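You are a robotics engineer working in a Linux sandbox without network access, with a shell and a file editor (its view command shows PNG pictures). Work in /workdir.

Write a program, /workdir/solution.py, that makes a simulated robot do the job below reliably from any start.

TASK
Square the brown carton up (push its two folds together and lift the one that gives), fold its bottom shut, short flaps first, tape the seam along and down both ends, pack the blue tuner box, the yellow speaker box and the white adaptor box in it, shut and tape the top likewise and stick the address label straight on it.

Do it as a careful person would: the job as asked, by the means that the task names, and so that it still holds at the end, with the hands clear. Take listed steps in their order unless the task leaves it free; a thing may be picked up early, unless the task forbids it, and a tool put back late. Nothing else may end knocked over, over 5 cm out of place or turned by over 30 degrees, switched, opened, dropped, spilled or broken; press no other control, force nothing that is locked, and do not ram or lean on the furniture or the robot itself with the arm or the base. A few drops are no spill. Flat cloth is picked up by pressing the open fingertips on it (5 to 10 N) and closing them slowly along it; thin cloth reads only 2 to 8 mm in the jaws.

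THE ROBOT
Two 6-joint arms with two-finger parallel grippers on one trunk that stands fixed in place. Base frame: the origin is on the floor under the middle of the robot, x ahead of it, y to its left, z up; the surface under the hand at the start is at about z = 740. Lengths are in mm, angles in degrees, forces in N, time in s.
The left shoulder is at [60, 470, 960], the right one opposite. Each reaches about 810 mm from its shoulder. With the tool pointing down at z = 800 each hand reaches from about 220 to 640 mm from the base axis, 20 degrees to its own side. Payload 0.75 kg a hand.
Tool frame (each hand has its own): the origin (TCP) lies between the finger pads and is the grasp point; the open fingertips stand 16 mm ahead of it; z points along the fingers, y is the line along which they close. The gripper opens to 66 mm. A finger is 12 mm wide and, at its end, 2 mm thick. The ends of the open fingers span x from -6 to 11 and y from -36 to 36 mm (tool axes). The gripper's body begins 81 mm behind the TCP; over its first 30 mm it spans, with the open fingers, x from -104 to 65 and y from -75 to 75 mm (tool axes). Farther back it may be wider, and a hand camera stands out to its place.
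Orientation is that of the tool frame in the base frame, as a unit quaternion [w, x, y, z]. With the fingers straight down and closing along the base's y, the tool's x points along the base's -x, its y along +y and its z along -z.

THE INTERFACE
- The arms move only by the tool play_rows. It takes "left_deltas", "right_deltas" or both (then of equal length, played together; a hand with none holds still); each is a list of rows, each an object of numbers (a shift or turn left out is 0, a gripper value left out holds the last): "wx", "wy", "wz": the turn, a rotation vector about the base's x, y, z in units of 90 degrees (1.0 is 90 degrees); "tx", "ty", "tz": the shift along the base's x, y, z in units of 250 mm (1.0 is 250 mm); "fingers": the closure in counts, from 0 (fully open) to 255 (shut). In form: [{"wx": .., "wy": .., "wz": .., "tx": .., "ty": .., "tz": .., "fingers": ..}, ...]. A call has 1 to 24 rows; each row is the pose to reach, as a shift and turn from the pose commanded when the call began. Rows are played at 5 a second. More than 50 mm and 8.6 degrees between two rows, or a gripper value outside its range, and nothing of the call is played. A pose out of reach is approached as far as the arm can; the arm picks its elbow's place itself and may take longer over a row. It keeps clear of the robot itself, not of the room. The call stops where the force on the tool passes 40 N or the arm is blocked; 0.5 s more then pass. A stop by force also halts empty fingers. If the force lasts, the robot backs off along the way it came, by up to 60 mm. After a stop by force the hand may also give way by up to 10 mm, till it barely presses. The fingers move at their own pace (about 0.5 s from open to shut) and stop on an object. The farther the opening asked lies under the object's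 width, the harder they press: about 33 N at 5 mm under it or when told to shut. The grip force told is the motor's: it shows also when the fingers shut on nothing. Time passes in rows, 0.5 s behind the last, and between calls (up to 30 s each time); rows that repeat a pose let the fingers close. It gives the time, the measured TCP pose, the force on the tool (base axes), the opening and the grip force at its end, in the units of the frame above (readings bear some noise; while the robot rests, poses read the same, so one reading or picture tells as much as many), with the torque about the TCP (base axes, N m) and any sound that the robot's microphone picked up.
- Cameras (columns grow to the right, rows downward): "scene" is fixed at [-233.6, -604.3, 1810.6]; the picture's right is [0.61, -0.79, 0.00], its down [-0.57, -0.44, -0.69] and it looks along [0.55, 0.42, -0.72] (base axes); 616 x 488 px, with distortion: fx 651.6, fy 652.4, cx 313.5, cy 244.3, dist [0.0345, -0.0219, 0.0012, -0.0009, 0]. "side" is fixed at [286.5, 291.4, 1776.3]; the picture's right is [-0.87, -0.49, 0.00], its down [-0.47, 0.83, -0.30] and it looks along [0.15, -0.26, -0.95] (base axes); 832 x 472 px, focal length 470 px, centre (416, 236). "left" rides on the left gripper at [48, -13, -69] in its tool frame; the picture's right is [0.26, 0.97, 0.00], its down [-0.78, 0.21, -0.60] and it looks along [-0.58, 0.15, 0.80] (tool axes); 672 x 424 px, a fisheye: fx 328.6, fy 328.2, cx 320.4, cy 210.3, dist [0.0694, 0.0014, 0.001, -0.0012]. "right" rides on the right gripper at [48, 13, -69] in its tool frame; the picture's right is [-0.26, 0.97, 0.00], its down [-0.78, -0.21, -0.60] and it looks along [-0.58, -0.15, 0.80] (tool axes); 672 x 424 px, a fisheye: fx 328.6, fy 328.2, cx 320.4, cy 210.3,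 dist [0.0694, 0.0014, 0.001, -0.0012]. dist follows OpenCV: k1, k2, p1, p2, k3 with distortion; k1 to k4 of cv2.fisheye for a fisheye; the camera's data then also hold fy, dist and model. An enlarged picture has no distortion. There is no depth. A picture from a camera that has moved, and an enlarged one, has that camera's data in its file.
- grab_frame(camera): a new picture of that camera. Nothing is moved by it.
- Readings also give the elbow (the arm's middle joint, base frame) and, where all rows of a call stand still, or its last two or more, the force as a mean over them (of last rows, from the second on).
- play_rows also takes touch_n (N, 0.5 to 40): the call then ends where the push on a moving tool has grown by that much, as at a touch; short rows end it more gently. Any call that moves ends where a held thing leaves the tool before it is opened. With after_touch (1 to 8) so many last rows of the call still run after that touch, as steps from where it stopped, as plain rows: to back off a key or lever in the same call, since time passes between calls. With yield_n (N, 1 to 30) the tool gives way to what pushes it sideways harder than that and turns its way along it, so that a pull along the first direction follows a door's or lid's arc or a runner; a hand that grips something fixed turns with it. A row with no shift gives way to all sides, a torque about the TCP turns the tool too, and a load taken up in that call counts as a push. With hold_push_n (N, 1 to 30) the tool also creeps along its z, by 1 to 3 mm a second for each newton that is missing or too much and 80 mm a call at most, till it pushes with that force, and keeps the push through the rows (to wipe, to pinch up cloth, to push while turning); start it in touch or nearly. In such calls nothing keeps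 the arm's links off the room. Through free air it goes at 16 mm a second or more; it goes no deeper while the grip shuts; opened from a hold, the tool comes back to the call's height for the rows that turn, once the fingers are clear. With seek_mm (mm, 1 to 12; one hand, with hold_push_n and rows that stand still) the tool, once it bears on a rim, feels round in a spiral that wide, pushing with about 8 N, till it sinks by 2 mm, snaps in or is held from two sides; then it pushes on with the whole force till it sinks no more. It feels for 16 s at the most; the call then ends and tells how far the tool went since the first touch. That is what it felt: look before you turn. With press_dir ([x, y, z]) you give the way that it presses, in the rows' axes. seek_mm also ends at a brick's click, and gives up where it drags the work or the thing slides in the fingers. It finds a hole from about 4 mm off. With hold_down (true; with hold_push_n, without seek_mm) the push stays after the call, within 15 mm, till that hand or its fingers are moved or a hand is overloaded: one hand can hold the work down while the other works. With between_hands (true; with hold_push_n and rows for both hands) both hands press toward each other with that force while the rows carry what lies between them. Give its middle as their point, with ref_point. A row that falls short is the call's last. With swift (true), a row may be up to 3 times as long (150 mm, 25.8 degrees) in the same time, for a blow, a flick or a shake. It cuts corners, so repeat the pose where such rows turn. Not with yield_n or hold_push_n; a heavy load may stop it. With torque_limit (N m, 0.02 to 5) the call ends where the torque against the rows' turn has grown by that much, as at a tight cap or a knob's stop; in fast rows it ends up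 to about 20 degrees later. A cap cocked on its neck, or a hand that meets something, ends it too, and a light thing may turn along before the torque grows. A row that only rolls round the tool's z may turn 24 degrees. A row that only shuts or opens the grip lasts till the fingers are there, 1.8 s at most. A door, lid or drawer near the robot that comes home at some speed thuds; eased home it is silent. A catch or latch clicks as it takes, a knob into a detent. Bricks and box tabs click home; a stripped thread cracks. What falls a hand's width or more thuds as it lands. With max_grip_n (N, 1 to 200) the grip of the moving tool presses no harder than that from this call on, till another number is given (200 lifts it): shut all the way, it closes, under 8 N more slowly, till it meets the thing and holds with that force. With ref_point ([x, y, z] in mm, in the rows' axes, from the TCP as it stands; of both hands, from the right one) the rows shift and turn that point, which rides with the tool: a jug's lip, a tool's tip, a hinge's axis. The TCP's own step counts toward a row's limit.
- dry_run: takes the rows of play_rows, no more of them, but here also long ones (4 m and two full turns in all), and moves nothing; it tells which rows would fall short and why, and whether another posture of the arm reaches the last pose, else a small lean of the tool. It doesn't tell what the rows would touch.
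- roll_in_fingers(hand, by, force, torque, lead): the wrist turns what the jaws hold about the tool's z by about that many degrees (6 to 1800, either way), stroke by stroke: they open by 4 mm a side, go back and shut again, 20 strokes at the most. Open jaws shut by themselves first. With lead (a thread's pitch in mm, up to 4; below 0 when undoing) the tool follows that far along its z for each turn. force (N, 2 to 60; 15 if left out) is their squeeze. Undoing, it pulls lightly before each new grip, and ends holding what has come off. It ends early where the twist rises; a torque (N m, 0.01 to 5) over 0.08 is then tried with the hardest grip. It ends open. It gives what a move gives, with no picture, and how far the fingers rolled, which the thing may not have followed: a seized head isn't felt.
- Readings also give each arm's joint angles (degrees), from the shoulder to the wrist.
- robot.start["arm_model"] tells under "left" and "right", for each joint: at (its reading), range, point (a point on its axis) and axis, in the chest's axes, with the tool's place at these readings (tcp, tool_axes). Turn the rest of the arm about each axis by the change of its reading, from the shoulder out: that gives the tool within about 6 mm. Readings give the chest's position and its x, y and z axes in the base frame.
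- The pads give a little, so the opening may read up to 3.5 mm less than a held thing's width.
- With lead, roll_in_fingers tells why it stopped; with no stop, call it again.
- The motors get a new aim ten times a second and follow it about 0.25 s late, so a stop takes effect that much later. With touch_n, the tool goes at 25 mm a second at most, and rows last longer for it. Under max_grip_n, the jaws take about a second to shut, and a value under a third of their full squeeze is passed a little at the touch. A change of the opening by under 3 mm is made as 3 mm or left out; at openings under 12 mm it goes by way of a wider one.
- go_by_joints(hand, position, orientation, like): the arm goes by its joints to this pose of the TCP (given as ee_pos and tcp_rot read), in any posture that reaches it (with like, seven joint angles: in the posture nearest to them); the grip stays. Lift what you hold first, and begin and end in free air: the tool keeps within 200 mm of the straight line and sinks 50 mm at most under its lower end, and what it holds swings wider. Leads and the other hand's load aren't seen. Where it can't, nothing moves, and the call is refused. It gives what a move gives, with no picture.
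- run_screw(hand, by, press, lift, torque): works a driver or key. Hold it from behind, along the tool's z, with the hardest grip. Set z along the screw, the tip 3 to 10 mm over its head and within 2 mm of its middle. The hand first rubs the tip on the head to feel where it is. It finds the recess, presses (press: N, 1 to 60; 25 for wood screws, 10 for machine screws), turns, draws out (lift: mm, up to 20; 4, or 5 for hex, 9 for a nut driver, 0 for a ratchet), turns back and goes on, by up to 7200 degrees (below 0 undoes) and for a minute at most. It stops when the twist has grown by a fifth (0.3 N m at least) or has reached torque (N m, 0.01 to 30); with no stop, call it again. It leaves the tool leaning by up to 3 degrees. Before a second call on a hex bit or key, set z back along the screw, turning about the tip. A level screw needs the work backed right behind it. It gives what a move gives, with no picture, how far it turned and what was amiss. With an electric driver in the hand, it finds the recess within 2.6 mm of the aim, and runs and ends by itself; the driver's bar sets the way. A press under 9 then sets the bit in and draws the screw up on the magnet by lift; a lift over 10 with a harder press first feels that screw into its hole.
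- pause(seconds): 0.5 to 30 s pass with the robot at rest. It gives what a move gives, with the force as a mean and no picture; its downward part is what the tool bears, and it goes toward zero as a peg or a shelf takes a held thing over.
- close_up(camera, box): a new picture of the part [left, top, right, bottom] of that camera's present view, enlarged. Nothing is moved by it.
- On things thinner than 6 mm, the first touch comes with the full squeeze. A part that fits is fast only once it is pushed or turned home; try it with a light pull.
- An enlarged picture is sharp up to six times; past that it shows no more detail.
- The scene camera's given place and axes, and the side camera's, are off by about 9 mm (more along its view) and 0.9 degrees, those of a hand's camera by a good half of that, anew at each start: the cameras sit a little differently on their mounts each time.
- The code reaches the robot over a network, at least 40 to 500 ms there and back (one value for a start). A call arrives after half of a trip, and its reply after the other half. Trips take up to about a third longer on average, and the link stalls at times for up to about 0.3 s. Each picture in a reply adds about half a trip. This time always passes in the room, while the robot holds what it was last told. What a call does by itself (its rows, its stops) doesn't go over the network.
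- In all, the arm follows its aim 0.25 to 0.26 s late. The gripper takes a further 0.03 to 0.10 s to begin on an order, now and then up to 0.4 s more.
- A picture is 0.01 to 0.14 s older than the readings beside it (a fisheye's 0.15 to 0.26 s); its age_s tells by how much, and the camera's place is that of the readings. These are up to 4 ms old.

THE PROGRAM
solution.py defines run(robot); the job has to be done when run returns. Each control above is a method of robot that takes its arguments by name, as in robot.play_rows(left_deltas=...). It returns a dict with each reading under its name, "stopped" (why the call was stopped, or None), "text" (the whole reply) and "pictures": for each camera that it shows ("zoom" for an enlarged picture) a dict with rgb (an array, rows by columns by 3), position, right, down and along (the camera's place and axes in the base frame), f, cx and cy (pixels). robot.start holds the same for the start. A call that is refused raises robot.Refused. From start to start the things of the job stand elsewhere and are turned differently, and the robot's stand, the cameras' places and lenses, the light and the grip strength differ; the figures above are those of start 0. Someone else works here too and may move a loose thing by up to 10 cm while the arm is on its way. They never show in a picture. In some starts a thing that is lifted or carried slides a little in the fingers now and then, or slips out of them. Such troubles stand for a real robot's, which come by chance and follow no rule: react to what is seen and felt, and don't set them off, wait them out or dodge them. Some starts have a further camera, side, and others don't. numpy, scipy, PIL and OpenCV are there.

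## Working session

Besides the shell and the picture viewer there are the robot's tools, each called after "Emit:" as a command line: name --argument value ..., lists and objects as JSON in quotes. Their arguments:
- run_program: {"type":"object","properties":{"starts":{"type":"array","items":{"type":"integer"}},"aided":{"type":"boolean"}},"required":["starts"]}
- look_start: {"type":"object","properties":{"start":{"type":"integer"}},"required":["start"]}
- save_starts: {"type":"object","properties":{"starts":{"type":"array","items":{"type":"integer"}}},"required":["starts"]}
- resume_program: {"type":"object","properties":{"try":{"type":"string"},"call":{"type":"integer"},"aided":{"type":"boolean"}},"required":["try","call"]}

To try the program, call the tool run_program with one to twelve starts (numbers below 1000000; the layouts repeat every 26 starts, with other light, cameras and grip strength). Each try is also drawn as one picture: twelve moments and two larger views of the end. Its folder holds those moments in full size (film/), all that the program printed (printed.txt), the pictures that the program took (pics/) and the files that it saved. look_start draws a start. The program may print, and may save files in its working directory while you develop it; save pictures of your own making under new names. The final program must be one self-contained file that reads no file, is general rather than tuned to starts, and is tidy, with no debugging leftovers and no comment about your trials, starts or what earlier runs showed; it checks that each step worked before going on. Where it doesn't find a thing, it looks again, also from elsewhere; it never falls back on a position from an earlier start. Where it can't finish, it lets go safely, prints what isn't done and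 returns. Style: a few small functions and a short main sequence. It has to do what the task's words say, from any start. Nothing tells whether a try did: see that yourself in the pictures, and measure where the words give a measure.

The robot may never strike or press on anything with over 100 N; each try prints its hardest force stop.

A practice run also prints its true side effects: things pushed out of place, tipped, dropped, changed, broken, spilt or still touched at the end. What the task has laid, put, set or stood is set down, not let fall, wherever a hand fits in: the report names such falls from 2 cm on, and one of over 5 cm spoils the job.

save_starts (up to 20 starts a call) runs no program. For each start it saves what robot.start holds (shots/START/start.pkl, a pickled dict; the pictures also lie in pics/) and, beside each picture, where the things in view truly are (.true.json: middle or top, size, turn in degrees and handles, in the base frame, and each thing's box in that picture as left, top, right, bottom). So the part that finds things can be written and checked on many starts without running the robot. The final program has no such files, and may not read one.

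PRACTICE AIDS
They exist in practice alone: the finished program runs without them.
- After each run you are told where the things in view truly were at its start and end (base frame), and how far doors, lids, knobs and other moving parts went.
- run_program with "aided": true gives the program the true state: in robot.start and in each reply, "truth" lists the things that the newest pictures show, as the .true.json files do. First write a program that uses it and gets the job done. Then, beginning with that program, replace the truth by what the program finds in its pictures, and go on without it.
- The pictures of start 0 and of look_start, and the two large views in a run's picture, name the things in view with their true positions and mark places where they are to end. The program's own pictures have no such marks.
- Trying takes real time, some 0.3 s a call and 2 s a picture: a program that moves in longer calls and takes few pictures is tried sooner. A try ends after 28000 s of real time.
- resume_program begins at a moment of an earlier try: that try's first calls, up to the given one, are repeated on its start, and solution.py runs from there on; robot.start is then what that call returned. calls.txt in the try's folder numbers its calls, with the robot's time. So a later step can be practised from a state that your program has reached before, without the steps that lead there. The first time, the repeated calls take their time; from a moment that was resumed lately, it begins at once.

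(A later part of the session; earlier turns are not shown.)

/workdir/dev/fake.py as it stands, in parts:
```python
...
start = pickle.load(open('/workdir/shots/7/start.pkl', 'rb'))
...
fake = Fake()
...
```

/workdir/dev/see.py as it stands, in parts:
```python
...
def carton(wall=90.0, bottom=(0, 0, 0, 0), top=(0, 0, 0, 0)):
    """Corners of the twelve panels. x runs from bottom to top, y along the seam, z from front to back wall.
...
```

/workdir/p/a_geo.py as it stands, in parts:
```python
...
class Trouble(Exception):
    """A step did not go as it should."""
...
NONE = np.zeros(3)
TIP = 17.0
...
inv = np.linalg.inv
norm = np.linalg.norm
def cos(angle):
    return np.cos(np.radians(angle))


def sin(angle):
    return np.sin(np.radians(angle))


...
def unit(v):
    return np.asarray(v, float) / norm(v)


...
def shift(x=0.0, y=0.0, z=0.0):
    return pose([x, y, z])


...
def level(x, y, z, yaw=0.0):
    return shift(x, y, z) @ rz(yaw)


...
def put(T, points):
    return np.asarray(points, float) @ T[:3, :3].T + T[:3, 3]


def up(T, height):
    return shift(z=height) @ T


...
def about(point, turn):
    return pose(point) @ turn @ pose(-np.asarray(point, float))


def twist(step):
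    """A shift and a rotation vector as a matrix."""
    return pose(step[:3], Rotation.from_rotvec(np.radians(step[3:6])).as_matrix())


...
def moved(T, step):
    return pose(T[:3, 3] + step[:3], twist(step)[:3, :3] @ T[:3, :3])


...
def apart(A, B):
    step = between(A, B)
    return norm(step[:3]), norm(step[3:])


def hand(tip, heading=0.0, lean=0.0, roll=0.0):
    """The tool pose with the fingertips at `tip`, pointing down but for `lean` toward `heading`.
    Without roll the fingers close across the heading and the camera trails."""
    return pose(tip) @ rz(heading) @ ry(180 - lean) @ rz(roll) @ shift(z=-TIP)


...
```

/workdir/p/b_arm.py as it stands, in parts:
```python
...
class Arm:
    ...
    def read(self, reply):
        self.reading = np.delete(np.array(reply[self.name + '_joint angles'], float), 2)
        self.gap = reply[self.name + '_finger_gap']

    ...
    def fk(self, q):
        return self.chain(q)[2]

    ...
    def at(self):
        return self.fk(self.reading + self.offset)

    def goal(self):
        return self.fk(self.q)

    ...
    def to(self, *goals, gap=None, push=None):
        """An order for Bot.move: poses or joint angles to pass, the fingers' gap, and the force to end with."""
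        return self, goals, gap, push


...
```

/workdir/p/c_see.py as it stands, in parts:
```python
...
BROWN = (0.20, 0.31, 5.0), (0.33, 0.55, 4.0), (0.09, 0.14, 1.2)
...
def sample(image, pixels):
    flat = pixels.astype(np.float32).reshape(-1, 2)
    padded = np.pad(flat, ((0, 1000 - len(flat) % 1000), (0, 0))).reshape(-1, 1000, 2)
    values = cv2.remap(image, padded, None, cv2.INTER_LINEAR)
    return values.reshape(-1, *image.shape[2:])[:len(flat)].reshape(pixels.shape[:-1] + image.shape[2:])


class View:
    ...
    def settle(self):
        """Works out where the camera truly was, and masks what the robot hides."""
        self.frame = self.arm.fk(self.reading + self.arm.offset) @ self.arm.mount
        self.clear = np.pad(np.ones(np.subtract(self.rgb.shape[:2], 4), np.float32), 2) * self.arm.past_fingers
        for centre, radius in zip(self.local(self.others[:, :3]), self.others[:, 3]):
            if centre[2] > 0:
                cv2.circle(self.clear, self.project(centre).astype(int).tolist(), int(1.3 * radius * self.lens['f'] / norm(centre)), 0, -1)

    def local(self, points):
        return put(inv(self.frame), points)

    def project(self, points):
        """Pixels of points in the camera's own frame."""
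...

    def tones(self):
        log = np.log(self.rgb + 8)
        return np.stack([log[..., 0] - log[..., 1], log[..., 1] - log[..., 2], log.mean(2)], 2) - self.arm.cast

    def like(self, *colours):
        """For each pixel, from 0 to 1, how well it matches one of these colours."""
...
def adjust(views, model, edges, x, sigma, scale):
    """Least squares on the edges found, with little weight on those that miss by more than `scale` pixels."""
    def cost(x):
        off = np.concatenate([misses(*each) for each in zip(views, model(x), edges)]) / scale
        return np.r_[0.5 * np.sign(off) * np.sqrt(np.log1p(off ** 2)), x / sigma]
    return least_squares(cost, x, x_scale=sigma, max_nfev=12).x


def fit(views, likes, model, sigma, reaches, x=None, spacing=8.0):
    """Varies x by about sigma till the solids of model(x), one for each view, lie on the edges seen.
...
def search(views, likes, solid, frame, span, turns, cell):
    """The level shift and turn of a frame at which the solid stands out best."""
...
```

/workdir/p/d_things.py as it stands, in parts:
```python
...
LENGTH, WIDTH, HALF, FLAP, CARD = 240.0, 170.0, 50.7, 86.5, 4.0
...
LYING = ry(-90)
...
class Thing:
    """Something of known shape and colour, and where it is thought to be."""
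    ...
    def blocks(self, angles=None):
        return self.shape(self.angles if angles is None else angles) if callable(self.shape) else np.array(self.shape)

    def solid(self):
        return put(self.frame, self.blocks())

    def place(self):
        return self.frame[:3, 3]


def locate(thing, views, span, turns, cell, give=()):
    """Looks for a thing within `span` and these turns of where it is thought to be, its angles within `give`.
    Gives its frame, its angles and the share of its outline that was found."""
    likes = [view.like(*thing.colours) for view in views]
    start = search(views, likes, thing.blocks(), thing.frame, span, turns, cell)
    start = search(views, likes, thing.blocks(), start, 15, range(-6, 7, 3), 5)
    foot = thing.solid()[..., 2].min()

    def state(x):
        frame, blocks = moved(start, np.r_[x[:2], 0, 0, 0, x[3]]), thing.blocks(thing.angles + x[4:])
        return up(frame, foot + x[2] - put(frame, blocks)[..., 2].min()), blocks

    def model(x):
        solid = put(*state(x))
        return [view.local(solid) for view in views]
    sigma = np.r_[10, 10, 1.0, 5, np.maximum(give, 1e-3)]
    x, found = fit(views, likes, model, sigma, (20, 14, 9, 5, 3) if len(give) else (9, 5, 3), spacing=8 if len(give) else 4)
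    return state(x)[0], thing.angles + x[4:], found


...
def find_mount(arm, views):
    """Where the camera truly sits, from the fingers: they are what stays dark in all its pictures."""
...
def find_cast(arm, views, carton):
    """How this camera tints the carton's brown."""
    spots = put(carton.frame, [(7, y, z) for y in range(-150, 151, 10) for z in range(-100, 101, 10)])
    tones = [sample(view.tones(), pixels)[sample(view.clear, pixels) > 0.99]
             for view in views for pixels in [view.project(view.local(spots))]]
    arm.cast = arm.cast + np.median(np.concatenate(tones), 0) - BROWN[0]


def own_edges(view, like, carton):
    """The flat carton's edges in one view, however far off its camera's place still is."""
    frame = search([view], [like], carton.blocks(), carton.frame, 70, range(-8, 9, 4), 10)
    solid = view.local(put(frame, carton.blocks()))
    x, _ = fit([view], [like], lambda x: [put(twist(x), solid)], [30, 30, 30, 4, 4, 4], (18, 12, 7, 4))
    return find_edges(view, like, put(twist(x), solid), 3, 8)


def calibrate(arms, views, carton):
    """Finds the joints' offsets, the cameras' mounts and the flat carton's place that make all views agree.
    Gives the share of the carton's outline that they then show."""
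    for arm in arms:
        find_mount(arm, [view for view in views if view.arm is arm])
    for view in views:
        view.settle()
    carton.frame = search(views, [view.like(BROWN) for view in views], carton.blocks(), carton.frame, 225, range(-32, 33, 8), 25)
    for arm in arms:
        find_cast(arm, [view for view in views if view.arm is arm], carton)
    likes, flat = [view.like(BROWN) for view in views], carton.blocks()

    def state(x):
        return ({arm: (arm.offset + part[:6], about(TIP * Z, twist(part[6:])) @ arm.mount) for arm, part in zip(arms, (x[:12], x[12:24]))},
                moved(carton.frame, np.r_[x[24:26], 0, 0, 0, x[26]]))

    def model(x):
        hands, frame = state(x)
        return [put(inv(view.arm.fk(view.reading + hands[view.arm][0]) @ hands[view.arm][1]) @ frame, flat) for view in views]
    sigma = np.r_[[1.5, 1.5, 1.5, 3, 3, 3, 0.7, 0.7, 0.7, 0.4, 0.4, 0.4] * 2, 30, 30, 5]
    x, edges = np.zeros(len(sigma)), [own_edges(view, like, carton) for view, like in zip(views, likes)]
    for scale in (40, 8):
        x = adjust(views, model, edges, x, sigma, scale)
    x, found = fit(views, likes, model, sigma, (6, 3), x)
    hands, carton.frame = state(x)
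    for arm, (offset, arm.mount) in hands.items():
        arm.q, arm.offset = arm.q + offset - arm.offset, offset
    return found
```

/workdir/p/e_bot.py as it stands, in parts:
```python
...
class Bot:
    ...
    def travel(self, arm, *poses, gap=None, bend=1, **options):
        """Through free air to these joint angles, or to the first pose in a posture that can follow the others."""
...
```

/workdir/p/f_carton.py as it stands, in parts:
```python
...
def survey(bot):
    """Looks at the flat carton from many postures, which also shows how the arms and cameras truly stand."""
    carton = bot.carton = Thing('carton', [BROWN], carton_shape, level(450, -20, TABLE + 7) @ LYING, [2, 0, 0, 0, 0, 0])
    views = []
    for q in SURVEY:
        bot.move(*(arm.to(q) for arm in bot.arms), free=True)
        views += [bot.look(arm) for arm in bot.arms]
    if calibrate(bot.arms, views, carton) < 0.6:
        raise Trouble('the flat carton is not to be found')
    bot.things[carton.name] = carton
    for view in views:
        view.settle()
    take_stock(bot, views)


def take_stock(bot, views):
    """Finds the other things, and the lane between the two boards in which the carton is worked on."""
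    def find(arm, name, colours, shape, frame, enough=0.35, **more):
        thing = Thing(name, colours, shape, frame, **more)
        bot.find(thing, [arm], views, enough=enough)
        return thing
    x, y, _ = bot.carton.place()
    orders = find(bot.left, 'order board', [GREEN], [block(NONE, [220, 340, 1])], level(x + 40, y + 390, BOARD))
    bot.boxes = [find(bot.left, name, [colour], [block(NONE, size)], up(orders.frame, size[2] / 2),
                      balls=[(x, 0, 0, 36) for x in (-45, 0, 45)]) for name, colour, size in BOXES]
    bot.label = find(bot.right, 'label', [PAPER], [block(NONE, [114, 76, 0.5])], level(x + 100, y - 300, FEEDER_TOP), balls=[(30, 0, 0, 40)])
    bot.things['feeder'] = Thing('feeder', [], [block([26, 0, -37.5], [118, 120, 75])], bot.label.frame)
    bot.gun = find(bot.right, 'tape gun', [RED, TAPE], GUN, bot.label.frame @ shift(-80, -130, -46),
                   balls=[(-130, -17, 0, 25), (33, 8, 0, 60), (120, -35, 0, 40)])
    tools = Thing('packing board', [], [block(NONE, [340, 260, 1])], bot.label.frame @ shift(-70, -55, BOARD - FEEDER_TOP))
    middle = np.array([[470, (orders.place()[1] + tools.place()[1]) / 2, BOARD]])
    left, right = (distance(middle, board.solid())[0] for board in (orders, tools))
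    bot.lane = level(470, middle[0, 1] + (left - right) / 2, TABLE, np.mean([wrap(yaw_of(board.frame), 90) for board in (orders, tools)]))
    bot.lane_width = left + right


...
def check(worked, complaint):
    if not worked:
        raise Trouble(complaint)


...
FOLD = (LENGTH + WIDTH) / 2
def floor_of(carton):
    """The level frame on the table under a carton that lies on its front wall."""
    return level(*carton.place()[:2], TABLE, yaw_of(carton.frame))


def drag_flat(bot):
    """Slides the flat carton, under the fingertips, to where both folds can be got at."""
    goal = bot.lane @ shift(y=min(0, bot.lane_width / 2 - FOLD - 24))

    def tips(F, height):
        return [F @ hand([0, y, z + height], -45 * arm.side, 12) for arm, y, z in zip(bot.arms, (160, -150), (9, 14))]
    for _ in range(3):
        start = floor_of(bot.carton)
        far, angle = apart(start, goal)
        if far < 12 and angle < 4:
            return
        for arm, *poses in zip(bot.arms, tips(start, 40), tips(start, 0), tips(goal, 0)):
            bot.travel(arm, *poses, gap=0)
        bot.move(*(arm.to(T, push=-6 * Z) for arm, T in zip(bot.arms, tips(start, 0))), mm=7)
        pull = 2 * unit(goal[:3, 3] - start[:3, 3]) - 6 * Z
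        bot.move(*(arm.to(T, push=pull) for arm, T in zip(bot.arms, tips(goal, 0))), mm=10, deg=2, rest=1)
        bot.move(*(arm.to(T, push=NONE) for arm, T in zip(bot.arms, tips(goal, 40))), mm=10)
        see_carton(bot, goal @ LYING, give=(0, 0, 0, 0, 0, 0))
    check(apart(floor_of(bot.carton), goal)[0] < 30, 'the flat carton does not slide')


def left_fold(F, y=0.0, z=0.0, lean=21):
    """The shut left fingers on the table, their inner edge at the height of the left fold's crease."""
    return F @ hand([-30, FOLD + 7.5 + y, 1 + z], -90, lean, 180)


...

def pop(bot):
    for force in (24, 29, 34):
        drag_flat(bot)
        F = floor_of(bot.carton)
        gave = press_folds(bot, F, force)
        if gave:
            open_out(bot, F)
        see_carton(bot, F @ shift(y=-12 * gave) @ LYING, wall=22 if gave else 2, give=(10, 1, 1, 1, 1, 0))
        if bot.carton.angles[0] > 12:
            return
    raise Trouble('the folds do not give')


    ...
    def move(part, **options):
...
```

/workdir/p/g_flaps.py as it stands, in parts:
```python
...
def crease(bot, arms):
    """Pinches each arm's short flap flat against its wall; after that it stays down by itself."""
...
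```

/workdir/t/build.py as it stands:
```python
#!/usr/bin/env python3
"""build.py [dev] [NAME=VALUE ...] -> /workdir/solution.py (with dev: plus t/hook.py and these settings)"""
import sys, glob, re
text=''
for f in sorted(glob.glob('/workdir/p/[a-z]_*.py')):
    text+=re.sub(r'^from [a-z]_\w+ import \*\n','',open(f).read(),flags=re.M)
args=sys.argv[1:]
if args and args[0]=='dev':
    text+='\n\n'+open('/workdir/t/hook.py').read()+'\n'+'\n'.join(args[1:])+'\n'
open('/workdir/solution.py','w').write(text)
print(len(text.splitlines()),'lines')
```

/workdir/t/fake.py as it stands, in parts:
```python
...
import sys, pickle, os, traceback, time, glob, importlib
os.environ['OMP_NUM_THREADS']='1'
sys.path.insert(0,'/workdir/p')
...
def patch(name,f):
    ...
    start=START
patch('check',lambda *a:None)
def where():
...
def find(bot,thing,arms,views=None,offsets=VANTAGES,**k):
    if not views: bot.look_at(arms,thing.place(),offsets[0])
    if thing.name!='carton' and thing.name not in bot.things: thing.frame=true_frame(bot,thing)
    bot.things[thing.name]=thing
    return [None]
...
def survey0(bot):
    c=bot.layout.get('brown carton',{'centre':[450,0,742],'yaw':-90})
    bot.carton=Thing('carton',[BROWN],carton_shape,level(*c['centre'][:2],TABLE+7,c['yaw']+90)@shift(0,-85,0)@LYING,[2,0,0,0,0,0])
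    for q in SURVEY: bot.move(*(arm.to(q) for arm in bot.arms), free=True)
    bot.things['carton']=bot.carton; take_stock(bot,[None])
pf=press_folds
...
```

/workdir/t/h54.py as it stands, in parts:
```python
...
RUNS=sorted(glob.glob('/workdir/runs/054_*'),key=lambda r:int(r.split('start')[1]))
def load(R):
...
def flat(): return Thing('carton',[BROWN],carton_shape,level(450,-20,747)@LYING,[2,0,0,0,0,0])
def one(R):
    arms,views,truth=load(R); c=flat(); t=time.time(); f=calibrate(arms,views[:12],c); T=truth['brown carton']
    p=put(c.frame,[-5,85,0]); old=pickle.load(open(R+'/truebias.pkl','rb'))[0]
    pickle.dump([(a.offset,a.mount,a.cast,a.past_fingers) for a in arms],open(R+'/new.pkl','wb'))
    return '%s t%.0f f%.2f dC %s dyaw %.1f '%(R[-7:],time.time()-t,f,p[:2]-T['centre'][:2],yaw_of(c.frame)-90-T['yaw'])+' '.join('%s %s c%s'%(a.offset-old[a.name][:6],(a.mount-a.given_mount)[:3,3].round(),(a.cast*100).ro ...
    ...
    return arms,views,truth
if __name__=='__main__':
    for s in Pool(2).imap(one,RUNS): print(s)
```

```bash
cd /workdir; python3 - <<'EOF'
s=open('p/d_things.py').read()
a=s.index('def calibrate(')
s=s[:a]+'''def reconcile(arms, pairs, carton, edges=None):
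    """Finds the joints' offsets, the cameras' mounts and the things' places that make these pairs of view and thing agree.
    The flat carton may lie a little on a board. Gives the share of the outlines that is then found."""
    things = list(dict.fromkeys(thing for _, thing in pairs))
    views, shapes = [view for view, _ in pairs], {thing: thing.blocks() for thing in things}

    def state(x):
        return ({arm: (arm.offset + part[:6], about(TIP * Z, twist(part[6:])) @ arm.mount) for arm, part in zip(arms, x[:24].reshape(2, -1))},
                {thing: moved(thing.frame, part) for thing, part in zip(things, x[24:].reshape(-1, 6))})

    def model(x):
        hands, frames = state(x)
        cameras = {view: inv(view.arm.fk(view.reading + hands[view.arm][0]) @ hands[view.arm][1]) for view in set(views)}
        return [put(cameras[view] @ frames[thing], shapes[thing]) for view, thing in pairs]
    sigma = np.concatenate([[1.5, 1.5, 1.5, 3, 3, 3, 0.7, 0.7, 0.7, 0.4, 0.4, 0.4]] * 2 + [
        [30, 30, 1.5, 0.3, 0.3, 5] if thing is carton and not edges else [30, 30, 0.1, 0.01, 0.01, 5] for thing in things])
    x = np.zeros(len(sigma))
    for scale in (40, 8) if edges else ():
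        x = adjust(views, model, edges, x, sigma, scale)
    x, found = fit(views, [view.like(*thing.colours) for view, thing in pairs], model, sigma, (6, 3) if edges else (8, 5, 3), x)
    hands, frames = state(x)
    for arm, (offset, arm.mount) in hands.items():
        arm.q, arm.offset = arm.q + offset - arm.offset, offset
    for thing, thing.frame in frames.items():
        pass
    for view in set(views):
        view.settle()
    return found


def calibrate(arms, views, carton):
    """Finds the flat carton and, by it, how the arms and cameras truly stand."""
    for arm in arms:
        find_mount(arm, [view for view in views if view.arm is arm])
    for view in views:
        view.settle()
    carton.frame = search(views, [view.like(BROWN) for view in views], carton.blocks(), carton.frame, 225, range(-32, 33, 8), 25)
    for arm in arms:
        find_cast(arm, [view for view in views if view.arm is arm], carton)
    return reconcile(arms, [(view, carton) for view in views], carton, [own_edges(view, view.like(BROWN), carton) for view in views])
'''
s=s.replace('''    for thing, thing.frame in frames.items():
        pass
''','''    for thing in things:
        thing.frame = frames[thing]
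''')
open('p/d_things.py','w').write(s)
EOF
cat > t/cal2.py <<'EOF'
import os; os.environ['OMP_NUM_THREADS']='1'
from h54 import *
from f_carton import *
import f_carton
class B(Bot):
    def __init__(s,arms): s.left,s.right=s.arms=arms; s.things={}
    def look_at(s,*a): raise Trouble('look')
Q=np.array([[28,40,94,29,41,93],[31,34,101,9,42,28],[45,10,90,0,80,45],[20,35,80,0,60,0],[20,20,100,-50,-50,0]],float)
def errs(bot,truth,old):
    s=''
    T=truth['brown carton']; s+='C%s'%(T['centre']-put(bot.carton.frame,[-5,85,0])).round().astype(int)
    for t in bot.boxes+[bot.label,bot.gun]:
        v=[v for n,v in truth.items() if t.name in n and 'feeder' not in n][0]; s+=' %s%s'%(t.name[0],(v['centre']-t.place()).round().astype(int))
    return s+' tipz '+str(np.array([(a.fk(q+old[a.name][:6]-a.offset)-a.fk(q))[2,3] for a in bot.arms for q in Q[:4]]).round().astype(int))
def one(R):
    arms,views,truth=load(R); views=views[:12]; bot=B(arms); c=bot.carton=flat(); f=calibrate(arms,views,c); old=pickle.load(open(R+'/truebias.pkl','rb'))[0]
    take_stock(bot,views); s='%s %.2f '%(R[-7:],f)+errs(bot,truth,old); t=time.time()
    things=[c,bot.things['order board'],bot.label]+bot.boxes
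    for th,z in zip(things[1:],(748,823,768,766,772)): th.frame[2,3]=z
    pairs=[(v,th) for v in views for th in things if (sample(v.clear,v.project(v.local(th.solid().reshape(-1,3))))>.9).sum()>=3]
    f=reconcile(arms,pairs,c)
    return s+'\n   %2d %.0fs %.2f '%(len(pairs),time.time()-t,f)+errs(bot,truth,old)
if __name__=='__main__':
    for s in Pool(2).imap(one,RUNS): print(s.replace('  ',' ').replace('[ ','['))
EOF
cd t; python3 cal2.py
```

```text
_start0 0.89 C[-4 4 0] b[-8 -3 1] y[-7 -3 0] w[-6 -1 1] l[1 11 -1] t[-5 1 -2] tipz [-5 -5 -4 -5 3 3 2 3]
  46 5s 0.86 C[0 1 0] b[-2 -2 0] y[-1 -2 0] w[0 -1 0] l[5 5 0] t[-5 1 -2] tipz [-4 -4 -2 -4 4 4 3 4]
_start2 0.86 C[-4 -7 1] b[-4 -10  0] y[0 -10  0] w[-1 -9 -1] l[-8 -8 2] t[-9 -4 2] tipz [-4 -4 -3 -4 2 2 2 2]
  47 6s 0.86 C[1 -4 0] b[2 -5 0] y[3 -5 0] w[3 -5 0] l[-1 -3 0] t[-9 -4 2] tipz [-7 -7 -5 -7 0 0 1 0]
_start4 0.91 C[-3 0 1] b[-3 -4 1] y[-4 -4 0] w[-4 -4 0] l[-2 -1 1] t[-8 5 3] tipz [5 4 4 5 1 1 1 1]
  44 5s 0.85 C[1 -1 1] b[2 -3 0] y[1 -3 0] w[1 -3 0] l[2 -2 0] t[-8 5 3] tipz [4 4 4 4 2 2 2 2]
_start5 0.89 C[-9 -9 0] b[-3 -16  1] y[-3 -15  1] w[-5 -13  0] l[-17 -10  1] t[-20 -15  1] tipz [0 0 0 0 8 7 7 8]
  45 6s 0.85 C[-5 -11 -1] b[4 -15  0] y[3 -14  0] w[0 -13  0] l[-14 -13  0] t[-20 -15  1] tipz [-1 -1 -1 -1 8 7 7 8]
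_start9 0.88 C[-6 1 1] b[-8 0 0] y[-9 -1 1] w[-7 -2 1] l[-3 2 1] t[-10  6  2] tipz [3 3 2 3 -8 -7 -5 -8]
  48 6s 0.87 C[-3 3 0] b[-4 2 0] y[-4 1 0] w[-4 0 0] l[2 3 0] t[-10  6  2] tipz [2 1 1 2 -8 -7 -5 -8]
start10 0.85 C[-4 -3 1] b[0 -7 0] y[2 -5 -1] w[4 -3 -1] l[-5 -3 0] t[-12  1  1] tipz [0 0 -1 0 3 3 2 3]
  37 5s 0.87 C[1 0 1] b[5 -3 0] y[3 -3 0] w[5 -1 0] l[0 1 0] t[-12  1  1] tipz [-1 -1 -1 -1 2 2 2 2]
start13 0.92 C[-4 3 0] b[-2 -2 2] y[-4 -2 1] w[-5 -2 0] l[-4 5 0] t[-7 1 1] tipz [1 1 0 1 -1 -1 -1 -1]
  49 6s 0.89 C[0 1 0] b[3 -1 0] y[2 -1 0] w[1 -1 0] l[0 2 0] t[-7 1 1] tipz [0 0 0 0 -2 -2 -1 -2]
start14 0.94 C[-2 3 0] b[-4 1 -1] y[-4 0 -1] w[-3 -1 0] l[0 6 0] t[-2 2 0] tipz [-2 -2 -1 -2 -11 -10 -9 -11]
  50 5s 0.89 C[1 4 1] b[0 2 0] y[0 1 0] w[0 0 0] l[3 5 0] t[-2 2 0] tipz [-1 -1 -1 -1 -9 -9 -7 -10]
start17 0.90 C[0 5 0] b[-2 -3 2] y[-1 -2 0] w[-1 0 1] l[-3 10 -1] t[-2 3 -1] tipz [-5 -5 -4 -5 1 1 1 1]
  48 5s 0.85 C[2 4 0] b[1 -1 0] y[1 0 0] w[1 0 0] l[3 14 0] t[-2 3 -1] tipz [-5 -4 -3 -5 1 1 1 1]
start18 0.85 C[-7 0 5] b[-9 -6 7] y[-6 -6 8] w[-6 -2 6] l[-6 2 2] t[-11  1  2] tipz [-3 -3 -1 -3 7 6 5 7]
  40 5s 0.85 C[-5 -1 0] b[-5 -1 0] y[-4 -1 0] w[-5 0 0] l[-3 1 0] t[-11  1  2] tipz [-4 -4 -2 -4 3 3 3 4]
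start19 0.91 C[-4 -2 0] b[-6 -5 0] y[-4 -3 -2] w[-2 -4 -2] l[-1 2 1] t[-4 2 1] tipz [1 1 1 1 0 0 0 0]
  38 4s 0.89 C[-3 -1 1] b[-2 -3 0] y[-2 -2 0] w[-1 -3 0] l[-1 2 0] t[-4 2 1] tipz [1 1 1 1 1 1 1 1]
start21 0.91 C[-4 9 0] b[-10  1  1] y[-8 3 0] w[-7 5 0] l[2 13 0] t[0 7 -1] tipz [-1 -1 -1 -2 1 1 1 1]
  42 5s 0.84 C[0 9 0] b[-6 5 0] y[-4 5 0] w[-3 6 0] l[6 12 0] t[0 7 -1] tipz [-1 -1 -1 -1 2 2 1 2]
```

```bash
cd /workdir; python3 - <<'EOF'
s=open('p/d_things.py').read()
s=s.replace("""        frame, blocks = moved(start, np.r_[x[:2], 0, 0, 0, x[3]]), thing.blocks(thing.angles + x[4:])
        return up(frame, foot + x[2] - put(frame, blocks)[..., 2].min()), blocks
""","""        frame, blocks = moved(start, np.r_[x[:2], 0, 0, 0, x[2]]), thing.blocks(thing.angles + x[3:])
        return up(frame, foot - put(frame, blocks)[..., 2].min()), blocks
""").replace("np.r_[10, 10, 1.0, 5, np.maximum","np.r_[10, 10, 5, np.maximum").replace("thing.angles + x[4:], found","thing.angles + x[3:], found")
open('p/d_things.py','w').write(s)
s=open('p/c_see.py').read()
s=s.replace('''    def tones(self):''','''    def shows(self, points):
        """For each point, whether it lies in the picture and the robot doesn't hide it."""
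        return sample(self.clear, self.project(self.local(points))) > 0.99

    def tones(self):''')
open('p/c_see.py','w').write(s)
s=open('p/f_carton.py').read()
s=s.replace("""    bot.things[carton.name] = carton
    for view in views:
        view.settle()
    take_stock(bot, views)
""","""    bot.things[carton.name] = carton
    take_stock(bot, views)
""")
s=s.replace("""    bot.things['feeder'] = Thing(""","""    reconcile(bot.arms, [(view, thing) for view in views for thing in bot.things.values() if view.shows(thing.solid()).sum() > 2], bot.carton)
    bot.things['feeder'] = Thing(""")
s=s.replace("""    bot.lane = level(470, middle""","""    bot.lane = level(465, middle""")
s=s.replace("""        bot.move(*(arm.to(T, push=-6 * Z) for arm, T in zip(bot.arms, tips(start, 0))), mm=7)
        pull = 2 * unit(goal[:3, 3] - start[:3, 3]) - 6 * Z
""","""        bot.move(*(arm.to(T, push=-9 * Z) for arm, T in zip(bot.arms, tips(start, 0))), mm=7)
        pull = 2 * unit(goal[:3, 3] - start[:3, 3]) - 9 * Z
""")
a=s.index('def left_fold'); b=s.index('def pop(')
s=s[:a]+'''def left_fold(F, y=0.0, z=0.0):
    """The shut left fingers on the table, their inner edge at the height of the left fold's crease."""
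    return F @ hand([-32, FOLD + 7.5 + y, 1 + z], -90, 21, 180)


def right_fold(F, y=0.0, z=0.0, lean=7.6):
    """The right fingers astride the right fold: the inner one on the back wall, the outer one's edge in the crease."""
    return F @ hand([-32, -FOLD + y + 15 * cos(lean), 10 + z + 15 * sin(lean)], 90, lean, 90)


def press_folds(bot, F, force):
    """Pushes the folds together and lifts the right one. Tells whether the carton gave."""
    left, right = bot.arms
    inward = F[:3, 1]

    def squeeze(force, lift, lean=7.6, **options):
        bot.move(left.to(left_fold(F), push=-force * inward - 7 * Z), right.to(right_fold(F, 0, lift, lean), push=force * inward), **options)
        return norm(put(left.at(), TIP * Z) - put(right.at(), [0, -15, TIP]))
    bot.travel(left, left_fold(F, 10, 40), left_fold(F), gap=0)
    bot.travel(right, right_fold(F, -10, 40), right_fold(F), right_fold(F, 140, 160, 45), gap=30)
    bot.move(left.to(left_fold(F, 9), push=-7 * Z), right.to(right_fold(F, -10), push=-4 * Z), mm=6)
    bot.move(left.to(left_fold(F), push=-10 * inward - 7 * Z), right.to(right_fold(F), push=10 * inward - 4 * Z), mm=2)
    flat = squeeze(12, 0, rest=2)
    squeeze(12, 18, mm=4)
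    squeeze(force, 20, mm=0.4, rest=2)
    squeeze(force - 4, 45, mm=5)
    if flat - squeeze(12, 70, 12, mm=5, rest=2) > 6:
        return True
    squeeze(10, 3, mm=8)
    bot.move(left.to(left_fold(F, 9), left_fold(F, 10, 40), push=NONE), right.to(right_fold(F, -10, 3), right_fold(F, -10, 40), push=NONE), mm=6)
    return False


def open_out(bot, F):
    """Works the creases loose: the right fold goes up and over till the carton is about square, and is let down again."""
    left, right = bot.arms

    def arc(walls, force, over=0):
        poses = [right_fold(F, WIDTH * (1 - cos(wall)), WIDTH * sin(wall) - 6 + over, np.interp(wall, (25, 70), (12, 45))) for wall in walls]
        bot.move(left.to(left_fold(F), push=-force * F[:3, 1] - 4 * Z), right.to(*poses, push=force * F[:3, 1]), mm=8, deg=3)
    arc((32,), 4)
    arc((42, 52, 62, 72, 80), 4)
    arc((70, 60, 50), 1, 5)
    bot.move(left.to(left_fold(F)), right.to(right_fold(F, 20, 130, 28), right_fold(F, -10, 150, 28), push=NONE), mm=10)
    bot.move(left.to(left_fold(F, 8), left_fold(F, 8, 90), push=NONE), mm=12)


'''+s[b:]
s=s.replace("F @ shift(y=-12 * gave) @ LYING","F @ shift(y=-8 * gave) @ LYING")
s=s.replace("check(apart(floor_of(bot.carton), goal)[0] < 30, 'the flat","check(apart(floor_of(bot.carton), goal)[0] < 22, 'the flat")
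open('p/f_carton.py','w').write(s)
s=open('t/fake.py').read()
s=s.replace("patch('check',lambda *a:None)","patch('check',lambda *a:None); patch('reconcile',lambda *a:None)").replace("take_stock(bot,[None])","take_stock(bot,[])").replace("    if not views: bot.look_at","    if views is None: bot.look_at")
open('t/fake.py','w').write(s)
EOF
python3 t/fake.py  2>&1 | grep "FAIL\|^pop\|Error" | cut -c1-200; t/build.py dev LAST=5
```

```text
 9 lane 58.0 w431 calls 384 t 1163 cpu 6 FAIL stick_label:64/move:62/paths:56/lines:53: a pose is out of reach;
pop/press_folds                                              l order board          worst -5 (8) in 14
pop/press_folds                                              r label                worst -1 (0) in 1
pop/press_folds/squeeze                                      r label                worst -1 (0) in 1
pop/press_folds                                              l white adaptor box    worst -7 (3) in 8
pop/open_out                                                 l white adaptor box    worst -6 (3) in 7
pop/open_out                                                 l order board          worst -4 (8) in 8
pop/open_out/arc                                             l white adaptor box    worst -3 (3) in 2
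pop/drag_flat                                                r label                worst -4 (23) in 1
1620 lines
```

Emit:
run_program --starts '[7,0,10,18]' --aided true

```text
start 7: the program ran to its end; ended at 249 s after 98 calls; force stops 0; side effects: none; picture: runs/057_start7/film.png
truly, at the start (base frame, mm): brown carton middle [391.0, 70.0, 742.0], turned -90.0 degrees; blue tuner box middle [547.0, 318.0, 768.0], turned -86.0 degrees; brown carton inside top [346.0, 70.0, 829.0], turned -90.0 degrees; yellow speaker box middle [452.0, 317.0, 766.0], turned -89.0 degrees; white adaptor box middle [352.0, 316.0, 772.0], turned -92.0 degrees; address label middle [513.0, -354.0, 823.0], turned -95.0 degrees; brown carton back wall middle [391.0, -100.0, 752.0], turned to 178.0 degrees (shut 90.0, open 0.0); brown carton back bottom flap middle [298.0, -100.0, 752.0], turned to 0.1 degrees (shut 90.0, open 0.0); brown carton right wall middle [392.0, -135.0, 745.0], turned to 2.0 degrees (shut 90.0, open 0.0); brown carton right bottom flap middle [302.0, -136.0, 745.0], turned to -0.1 degrees (shut 90.0, open 0.0); brown carton back top flap middle [485.0, -99.0, 752.0], turned to 0.1 degrees (shut 90.0, open 0.0); order board middle [442.0, 317.0, 744.0], turned -89.0 degrees; brown carton right top flap middle [482.0, -135.0, 745.0], turned to -0.1 degrees (shut 90.0, open 0.0); brown carton front bottom flap middle [297.0, 69.0, 742.0], turned to -0.0 degrees (shut 90.0, open 0.0); brown carton left wall middle [390.0, 105.0, 749.0], turned to 2.0 degrees (shut 90.0, open 0.0); brown carton left bottom flap middle [300.0, 105.0, 749.0], turned to 0.1 degrees (shut 90.0, open 0.0)
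truly, at the end (base frame, mm): brown carton middle [470.0, 36.0, 742.0], turned -90.0 degrees; blue tuner box middle [547.0, 318.0, 768.0], turned -86.0 degrees; brown carton inside top [425.0, 36.0, 828.0], turned -90.0 degrees; yellow speaker box middle [452.0, 317.0, 766.0], turned -89.0 degrees; white adaptor box middle [352.0, 316.0, 772.0], turned -92.0 degrees; address label middle [513.0, -354.0, 823.0], turned -95.0 degrees; brown carton right bottom flap middle [378.0, -168.0, 745.0], turned to -0.1 degrees (shut 90.0, open 0.0); brown carton back bottom flap middle [375.0, -133.0, 752.0], turned to 0.2 degrees (shut 90.0, open 0.0); brown carton left bottom flap middle [380.0, 72.0, 749.0], turned to 0.0 degrees (shut 90.0, open 0.0); brown carton back wall middle [469.0, -134.0, 753.0], turned to 177.6 degrees (shut 90.0, open 0.0); brown carton left wall middle [470.0, 71.0, 749.0], turned to 2.4 degrees (shut 90.0, open 0.0); label feeder middle [539.0, -356.0, 785.0], turned -95.0 degrees; brown carton front bottom flap middle [376.0, 37.0, 742.0], turned to 0.2 degrees (shut 90.0, open 0.0); brown carton right top flap middle [558.0, -170.0, 745.0], turned to 0.1 degrees (shut 90.0, open 0.0); packing board middle [439.0, -402.0, 744.0], turned -95.0 degrees; brown carton back top flap middle [562.0, -134.0, 752.0], turned to 0.2 degrees (shut 90.0, open 0.0)
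truly, parts that move: brown carton back wall turns from 90 (shut) to 0 (open) degrees: 178 at the start, 156.6 to 178 on the way, 177.6 at the end; brown carton back bottom flap turns from 90 (shut) to 0 (open) degrees: 0.1 at the start, 0.1 to 0.2 on the way, 0.2 at the end; brown carton right wall turns from 90 (shut) to 0 (open) degrees: 2 at the start, 2 to 23.4 on the way, 2.4 at the end; brown carton right bottom flap turns from 90 (shut) to 0 (open) degrees: -0.1 at the start, -0.1 to -0 on the way, -0.1 at the end; brown carton back top flap turns from 90 (shut) to 0 (open) degrees: 0.1 at the start, 0.1 to 0.2 on the way, 0.2 at the end; brown carton right top flap turns from 90 (shut) to 0 (open) degrees: -0.1 at the start, -0.1 to 0.1 on the way, 0.1 at the end; brown carton front bottom flap turns from 90 (shut) to 0 (open) degrees: -0 at the start, -0 to 0.3 on the way, 0.2 at the end; brown carton left wall turns from 90 (shut) to 0 (open) degrees: 2 at the start, 2 to 23.4 on the way, 2.4 at the end
failed in pop Trouble('the folds do not give')

start 0: the program ran to its end; ended at 202 s after 86 calls; force stops 0; side effects: none; picture: runs/057_start0/film.png
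truly, at the start (base frame, mm): brown carton middle [432.0, -24.0, 742.0], turned -88.0 degrees; blue tuner box middle [438.0, 407.0, 768.0], turned 5.0 degrees; brown carton inside top [387.0, -26.0, 829.0], turned -88.0 degrees; yellow speaker box middle [440.0, 312.0, 766.0], turned 1.0 degrees; white adaptor box middle [442.0, 212.0, 772.0], turned -2.0 degrees; address label middle [522.0, -402.0, 823.0], turned -89.0 degrees; order board middle [440.0, 302.0, 744.0], turned 1.0 degrees; brown carton front bottom flap middle [338.0, -27.0, 742.0], turned to -0.0 degrees (shut 90.0, open 0.0); brown carton back bottom flap middle [343.0, -197.0, 752.0], turned to 0.1 degrees (shut 90.0, open 0.0); brown carton left bottom flap middle [341.0, 8.0, 749.0], turned to 0.1 degrees (shut 90.0, open 0.0); brown carton back wall middle [437.0, -194.0, 752.0], turned to 178.0 degrees (shut 90.0, open 0.0); brown carton left wall middle [431.0, 11.0, 749.0], turned to 2.0 degrees (shut 90.0, open 0.0); brown carton right bottom flap middle [348.0, -232.0, 745.0], turned to -0.1 degrees (shut 90.0, open 0.0); brown carton right wall middle [438.0, -230.0, 745.0], turned to 2.0 degrees (shut 90.0, open 0.0); brown carton left top flap middle [521.0, 14.0, 749.0], turned to 0.1 degrees (shut 90.0, open 0.0); brown carton front top flap middle [526.0, -21.0, 742.0], turned to -0.0 degrees (shut 90.0, open 0.0)
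truly, at the end (base frame, mm): brown carton middle [318.0, -15.0, 876.0], turned -87.0 degrees; blue tuner box middle [438.0, 407.0, 768.0], turned 5.0 degrees; brown carton inside top [405.0, -11.0, 921.0], turned -87.0 degrees; yellow speaker box middle [440.0, 312.0, 766.0], turned 1.0 degrees; white adaptor box middle [442.0, 212.0, 772.0], turned -2.0 degrees; address label middle [522.0, -402.0, 823.0], turned -89.0 degrees; brown carton left bottom flap middle [400.0, 98.0, 966.0], turned to 0.8 degrees (shut 90.0, open 0.0); brown carton right bottom flap middle [410.0, -145.0, 966.0], turned to 0.0 degrees (shut 90.0, open 0.0); brown carton front bottom flap middle [319.0, -15.0, 970.0], turned to 0.7 degrees (shut 90.0, open 0.0); brown carton back bottom flap middle [491.0, -32.0, 970.0], turned to 0.1 degrees (shut 90.0, open 0.0); brown carton left wall middle [400.0, 98.0, 876.0], turned to 81.4 degrees (shut 90.0, open 0.0); brown carton right wall middle [410.0, -145.0, 876.0], turned to 81.4 degrees (shut 90.0, open 0.0); brown carton back wall middle [491.0, -32.0, 876.0], turned to 98.6 degrees (shut 90.0, open 0.0); brown carton left top flap middle [400.0, 100.0, 787.0], turned to -1.5 degrees (shut 90.0, open 0.0); brown carton right top flap middle [410.0, -146.0, 787.0], turned to -0.8 degrees (shut 90.0, open 0.0)
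truly, parts that move: brown carton front bottom flap turns from 90 (shut) to 0 (open) degrees: -0 at the start, -3.6 to 0.7 on the way, 0.7 at the end; brown carton back bottom flap turns from 90 (shut) to 0 (open) degrees: 0.1 at the start, -10.9 to 1.5 on the way, 0.1 at the end; brown carton left bottom flap turns from 90 (shut) to 0 (open) degrees: 0.1 at the start, 0.1 to 1.9 on the way, 0.8 at the end; brown carton back wall turns from 90 (shut) to 0 (open) degrees: 178 at the start, 79.4 to 178 on the way, 98.6 at the end; brown carton left wall turns from 90 (shut) to 0 (open) degrees: 2 at the start, 2 to 100.6 on the way, 81.4 at the end; brown carton right bottom flap turns from 90 (shut) to 0 (open) degrees: -0.1 at the start, -0.1 to 3.1 on the way, 0 at the end; brown carton right wall turns from 90 (shut) to 0 (open) degrees: 2 at the start, 2 to 100.6 on the way, 81.4 at the end; brown carton left top flap turns from 90 (shut) to 0 (open) degrees: 0.1 at the start, -1.5 to 0.1 on the way, -1.5 at the end
failed in shear Trouble('the carton is not square')

start 10: the program ran to its end; ended at 134 s after 54 calls; force stops 0; side effects: none; picture: runs/057_start10/film.png
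truly, at the start (base frame, mm): brown carton middle [480.0, 158.0, 743.0], turned -90.0 degrees; blue tuner box middle [576.0, 454.0, 768.0], turned -94.0 degrees; brown carton inside top [436.0, 159.0, 829.0], turned -90.0 degrees; yellow speaker box middle [482.0, 466.0, 766.0], turned -97.0 degrees; white adaptor box middle [383.0, 479.0, 772.0], turned -100.0 degrees; address label middle [538.0, -205.0, 823.0], turned -96.0 degrees; brown carton back bottom flap middle [386.0, -12.0, 753.0], turned to 0.0 degrees (shut 90.0, open 0.0); brown carton back wall middle [480.0, -12.0, 753.0], turned to 178.0 degrees (shut 90.0, open 0.0); brown carton front bottom flap middle [386.0, 158.0, 743.0], turned to -0.0 degrees (shut 90.0, open 0.0); brown carton left bottom flap middle [390.0, 193.0, 749.0], turned to 0.1 degrees (shut 90.0, open 0.0); brown carton back top flap middle [574.0, -12.0, 753.0], turned to 0.0 degrees (shut 90.0, open 0.0); brown carton left wall middle [480.0, 193.0, 749.0], turned to 2.0 degrees (shut 90.0, open 0.0); label feeder middle [564.0, -208.0, 785.0], turned -96.0 degrees; packing board middle [463.0, -252.0, 744.0], turned -96.0 degrees; brown carton front top flap middle [574.0, 158.0, 742.0], turned to 0.0 degrees (shut 90.0, open 0.0); order board middle [472.0, 467.0, 744.0], turned -97.0 degrees
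truly, at the end (base frame, mm): brown carton middle [483.0, 194.0, 742.0], turned -98.0 degrees; blue tuner box middle [576.0, 454.0, 768.0], turned -94.0 degrees; brown carton inside top [439.0, 201.0, 828.0], turned -98.0 degrees; yellow speaker box middle [482.0, 466.0, 766.0], turned -97.0 degrees; white adaptor box middle [383.0, 479.0, 772.0], turned -100.0 degrees; address label middle [538.0, -205.0, 823.0], turned -96.0 degrees; brown carton left bottom flap middle [400.0, 248.0, 774.0], turned to 0.1 degrees (shut 90.0, open 0.0); brown carton left wall middle [489.0, 234.0, 774.0], turned to 19.9 degrees (shut 90.0, open 0.0); red tape gun middle [443.0, -322.0, 777.0], turned -6.0 degrees; brown carton front bottom flap middle [391.0, 208.0, 742.0], turned to 0.1 degrees (shut 90.0, open 0.0); brown carton back bottom flap middle [367.0, 50.0, 804.0], turned to -1.1 degrees (shut 90.0, open 0.0); brown carton left top flap middle [578.0, 221.0, 774.0], turned to 0.0 degrees (shut 90.0, open 0.0); brown carton back wall middle [460.0, 36.0, 803.0], turned to 160.1 degrees (shut 90.0, open 0.0); blue lead plug middle [554.0, -558.0, 752.0], turned -4.0 degrees; order board middle [472.0, 467.0, 744.0], turned -97.0 degrees; grey lead plug middle [584.0, -503.0, 752.0], turned -2.0 degrees
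truly, parts that move: brown carton back bottom flap turns from 90 (shut) to 0 (open) degrees: 0 at the start, -1.2 to 0 on the way, -1.1 at the end; brown carton back wall turns from 90 (shut) to 0 (open) degrees: 178 at the start, 98.3 to 178 on the way, 160.1 at the end; brown carton front bottom flap turns from 90 (shut) to 0 (open) degrees: -0 at the start, -0 to 0.1 on the way, 0.1 at the end; brown carton left bottom flap turns from 90 (shut) to 0 (open) degrees: 0.1 at the start, 0.1 to 0.1 on the way, 0.1 at the end; brown carton back top flap turns from 90 (shut) to 0 (open) degrees: 0 at the start, 0 to 0 on the way, 0 at the end; brown carton left wall turns from 90 (shut) to 0 (open) degrees: 2 at the start, 2 to 81.7 on the way, 19.9 at the end; brown carton front top flap turns from 90 (shut) to 0 (open) degrees: 0 at the start, 0 to 0.5 on the way, 0.5 at the end; brown carton right bottom flap turns from 90 (shut) to 0 (open) degrees: 0.2 at the start, 0.2 to 1.2 on the way, 1.2 at the end
failed in stand_up Trouble('a pose is out of reach')

start 18: the program ran to its end; ended at 280 s after 123 calls; force stops 0; side effects: none; picture: runs/057_start18/film.png
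truly, at the start (base frame, mm): brown carton middle [428.0, 117.0, 747.0], turned -66.0 degrees; blue tuner box middle [550.0, 379.0, 768.0], turned -92.0 degrees; brown carton inside top [387.0, 98.0, 833.0], turned -66.0 degrees; yellow speaker box middle [456.0, 389.0, 766.0], turned -96.0 degrees; white adaptor box middle [356.0, 399.0, 772.0], turned -99.0 degrees; address label middle [516.0, -260.0, 823.0], turned -93.0 degrees; brown carton back bottom flap middle [410.0, -77.0, 755.0], turned to -0.8 degrees (shut 90.0, open 0.0); brown carton front bottom flap middle [342.0, 79.0, 746.0], turned to 0.0 degrees (shut 90.0, open 0.0); brown carton left bottom flap middle [332.0, 113.0, 753.0], turned to 0.0 degrees (shut 90.0, open 0.0); brown carton back wall middle [496.0, -39.0, 755.0], turned to 178.0 degrees (shut 90.0, open 0.0); brown carton left wall middle [414.0, 149.0, 754.0], turned to 2.0 degrees (shut 90.0, open 0.0); order board middle [446.0, 390.0, 744.0], turned -96.0 degrees; brown carton left top flap middle [496.0, 185.0, 755.0], turned to -0.3 degrees (shut 90.0, open 0.0); brown carton front top flap middle [514.0, 154.0, 748.0], turned to 0.7 degrees (shut 90.0, open 0.0); brown carton back top flap middle [582.0, -1.0, 755.0], turned to 0.0 degrees (shut 90.0, open 0.0); label feeder middle [542.0, -261.0, 785.0], turned -93.0 degrees
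truly, at the end (base frame, mm): brown carton middle [351.0, 44.0, 870.0], turned 8.0 degrees; blue tuner box middle [550.0, 379.0, 768.0], turned -92.0 degrees; brown carton inside top [344.0, 88.0, 783.0], turned 8.0 degrees; yellow speaker box middle [456.0, 389.0, 766.0], turned -96.0 degrees; white adaptor box middle [356.0, 399.0, 772.0], turned -99.0 degrees; address label middle [516.0, -260.0, 823.0], turned -93.0 degrees; brown carton front bottom flap middle [338.0, 137.0, 870.0], turned to -0.5 degrees (shut 90.0, open 0.0); brown carton front top flap middle [363.0, -49.0, 870.0], turned to -0.0 degrees (shut 90.0, open 0.0); brown carton left top flap middle [300.0, -54.0, 805.0], turned to 0.7 degrees (shut 90.0, open 0.0); brown carton left bottom flap middle [276.0, 124.0, 805.0], turned to 0.6 degrees (shut 90.0, open 0.0); brown carton left wall middle [288.0, 35.0, 804.0], turned to 46.9 degrees (shut 90.0, open 0.0)
truly, parts that move: brown carton back bottom flap turns from 90 (shut) to 0 (open) degrees: -0.8 at the start, -11.5 to 0.7 on the way, -1.4 at the end; brown carton front bottom flap turns from 90 (shut) to 0 (open) degrees: 0 at the start, -3.6 to 0.4 on the way, -0.5 at the end; brown carton left bottom flap turns from 90 (shut) to 0 (open) degrees: 0 at the start, -0.2 to 5.1 on the way, 0.6 at the end; brown carton back wall turns from 90 (shut) to 0 (open) degrees: 178 at the start, 89.8 to 178 on the way, 133.1 at the end; brown carton left wall turns from 90 (shut) to 0 (open) degrees: 2 at the start, 2 to 90.2 on the way, 46.9 at the end; brown carton left top flap turns from 90 (shut) to 0 (open) degrees: -0.3 at the start, -5.4 to 0.7 on the way, 0.7 at the end; brown carton front top flap turns from 90 (shut) to 0 (open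) degrees: 0.7 at the start, -0.1 to 5.9 on the way, -0 at the end; brown carton back top flap turns from 90 (shut) to 0 (open) degrees: 0 at the start, -1.7 to 4.2 on the way, 1.1 at the end
failed in fold_bottom_short_flaps Trouble('the carton is not to be found')
```

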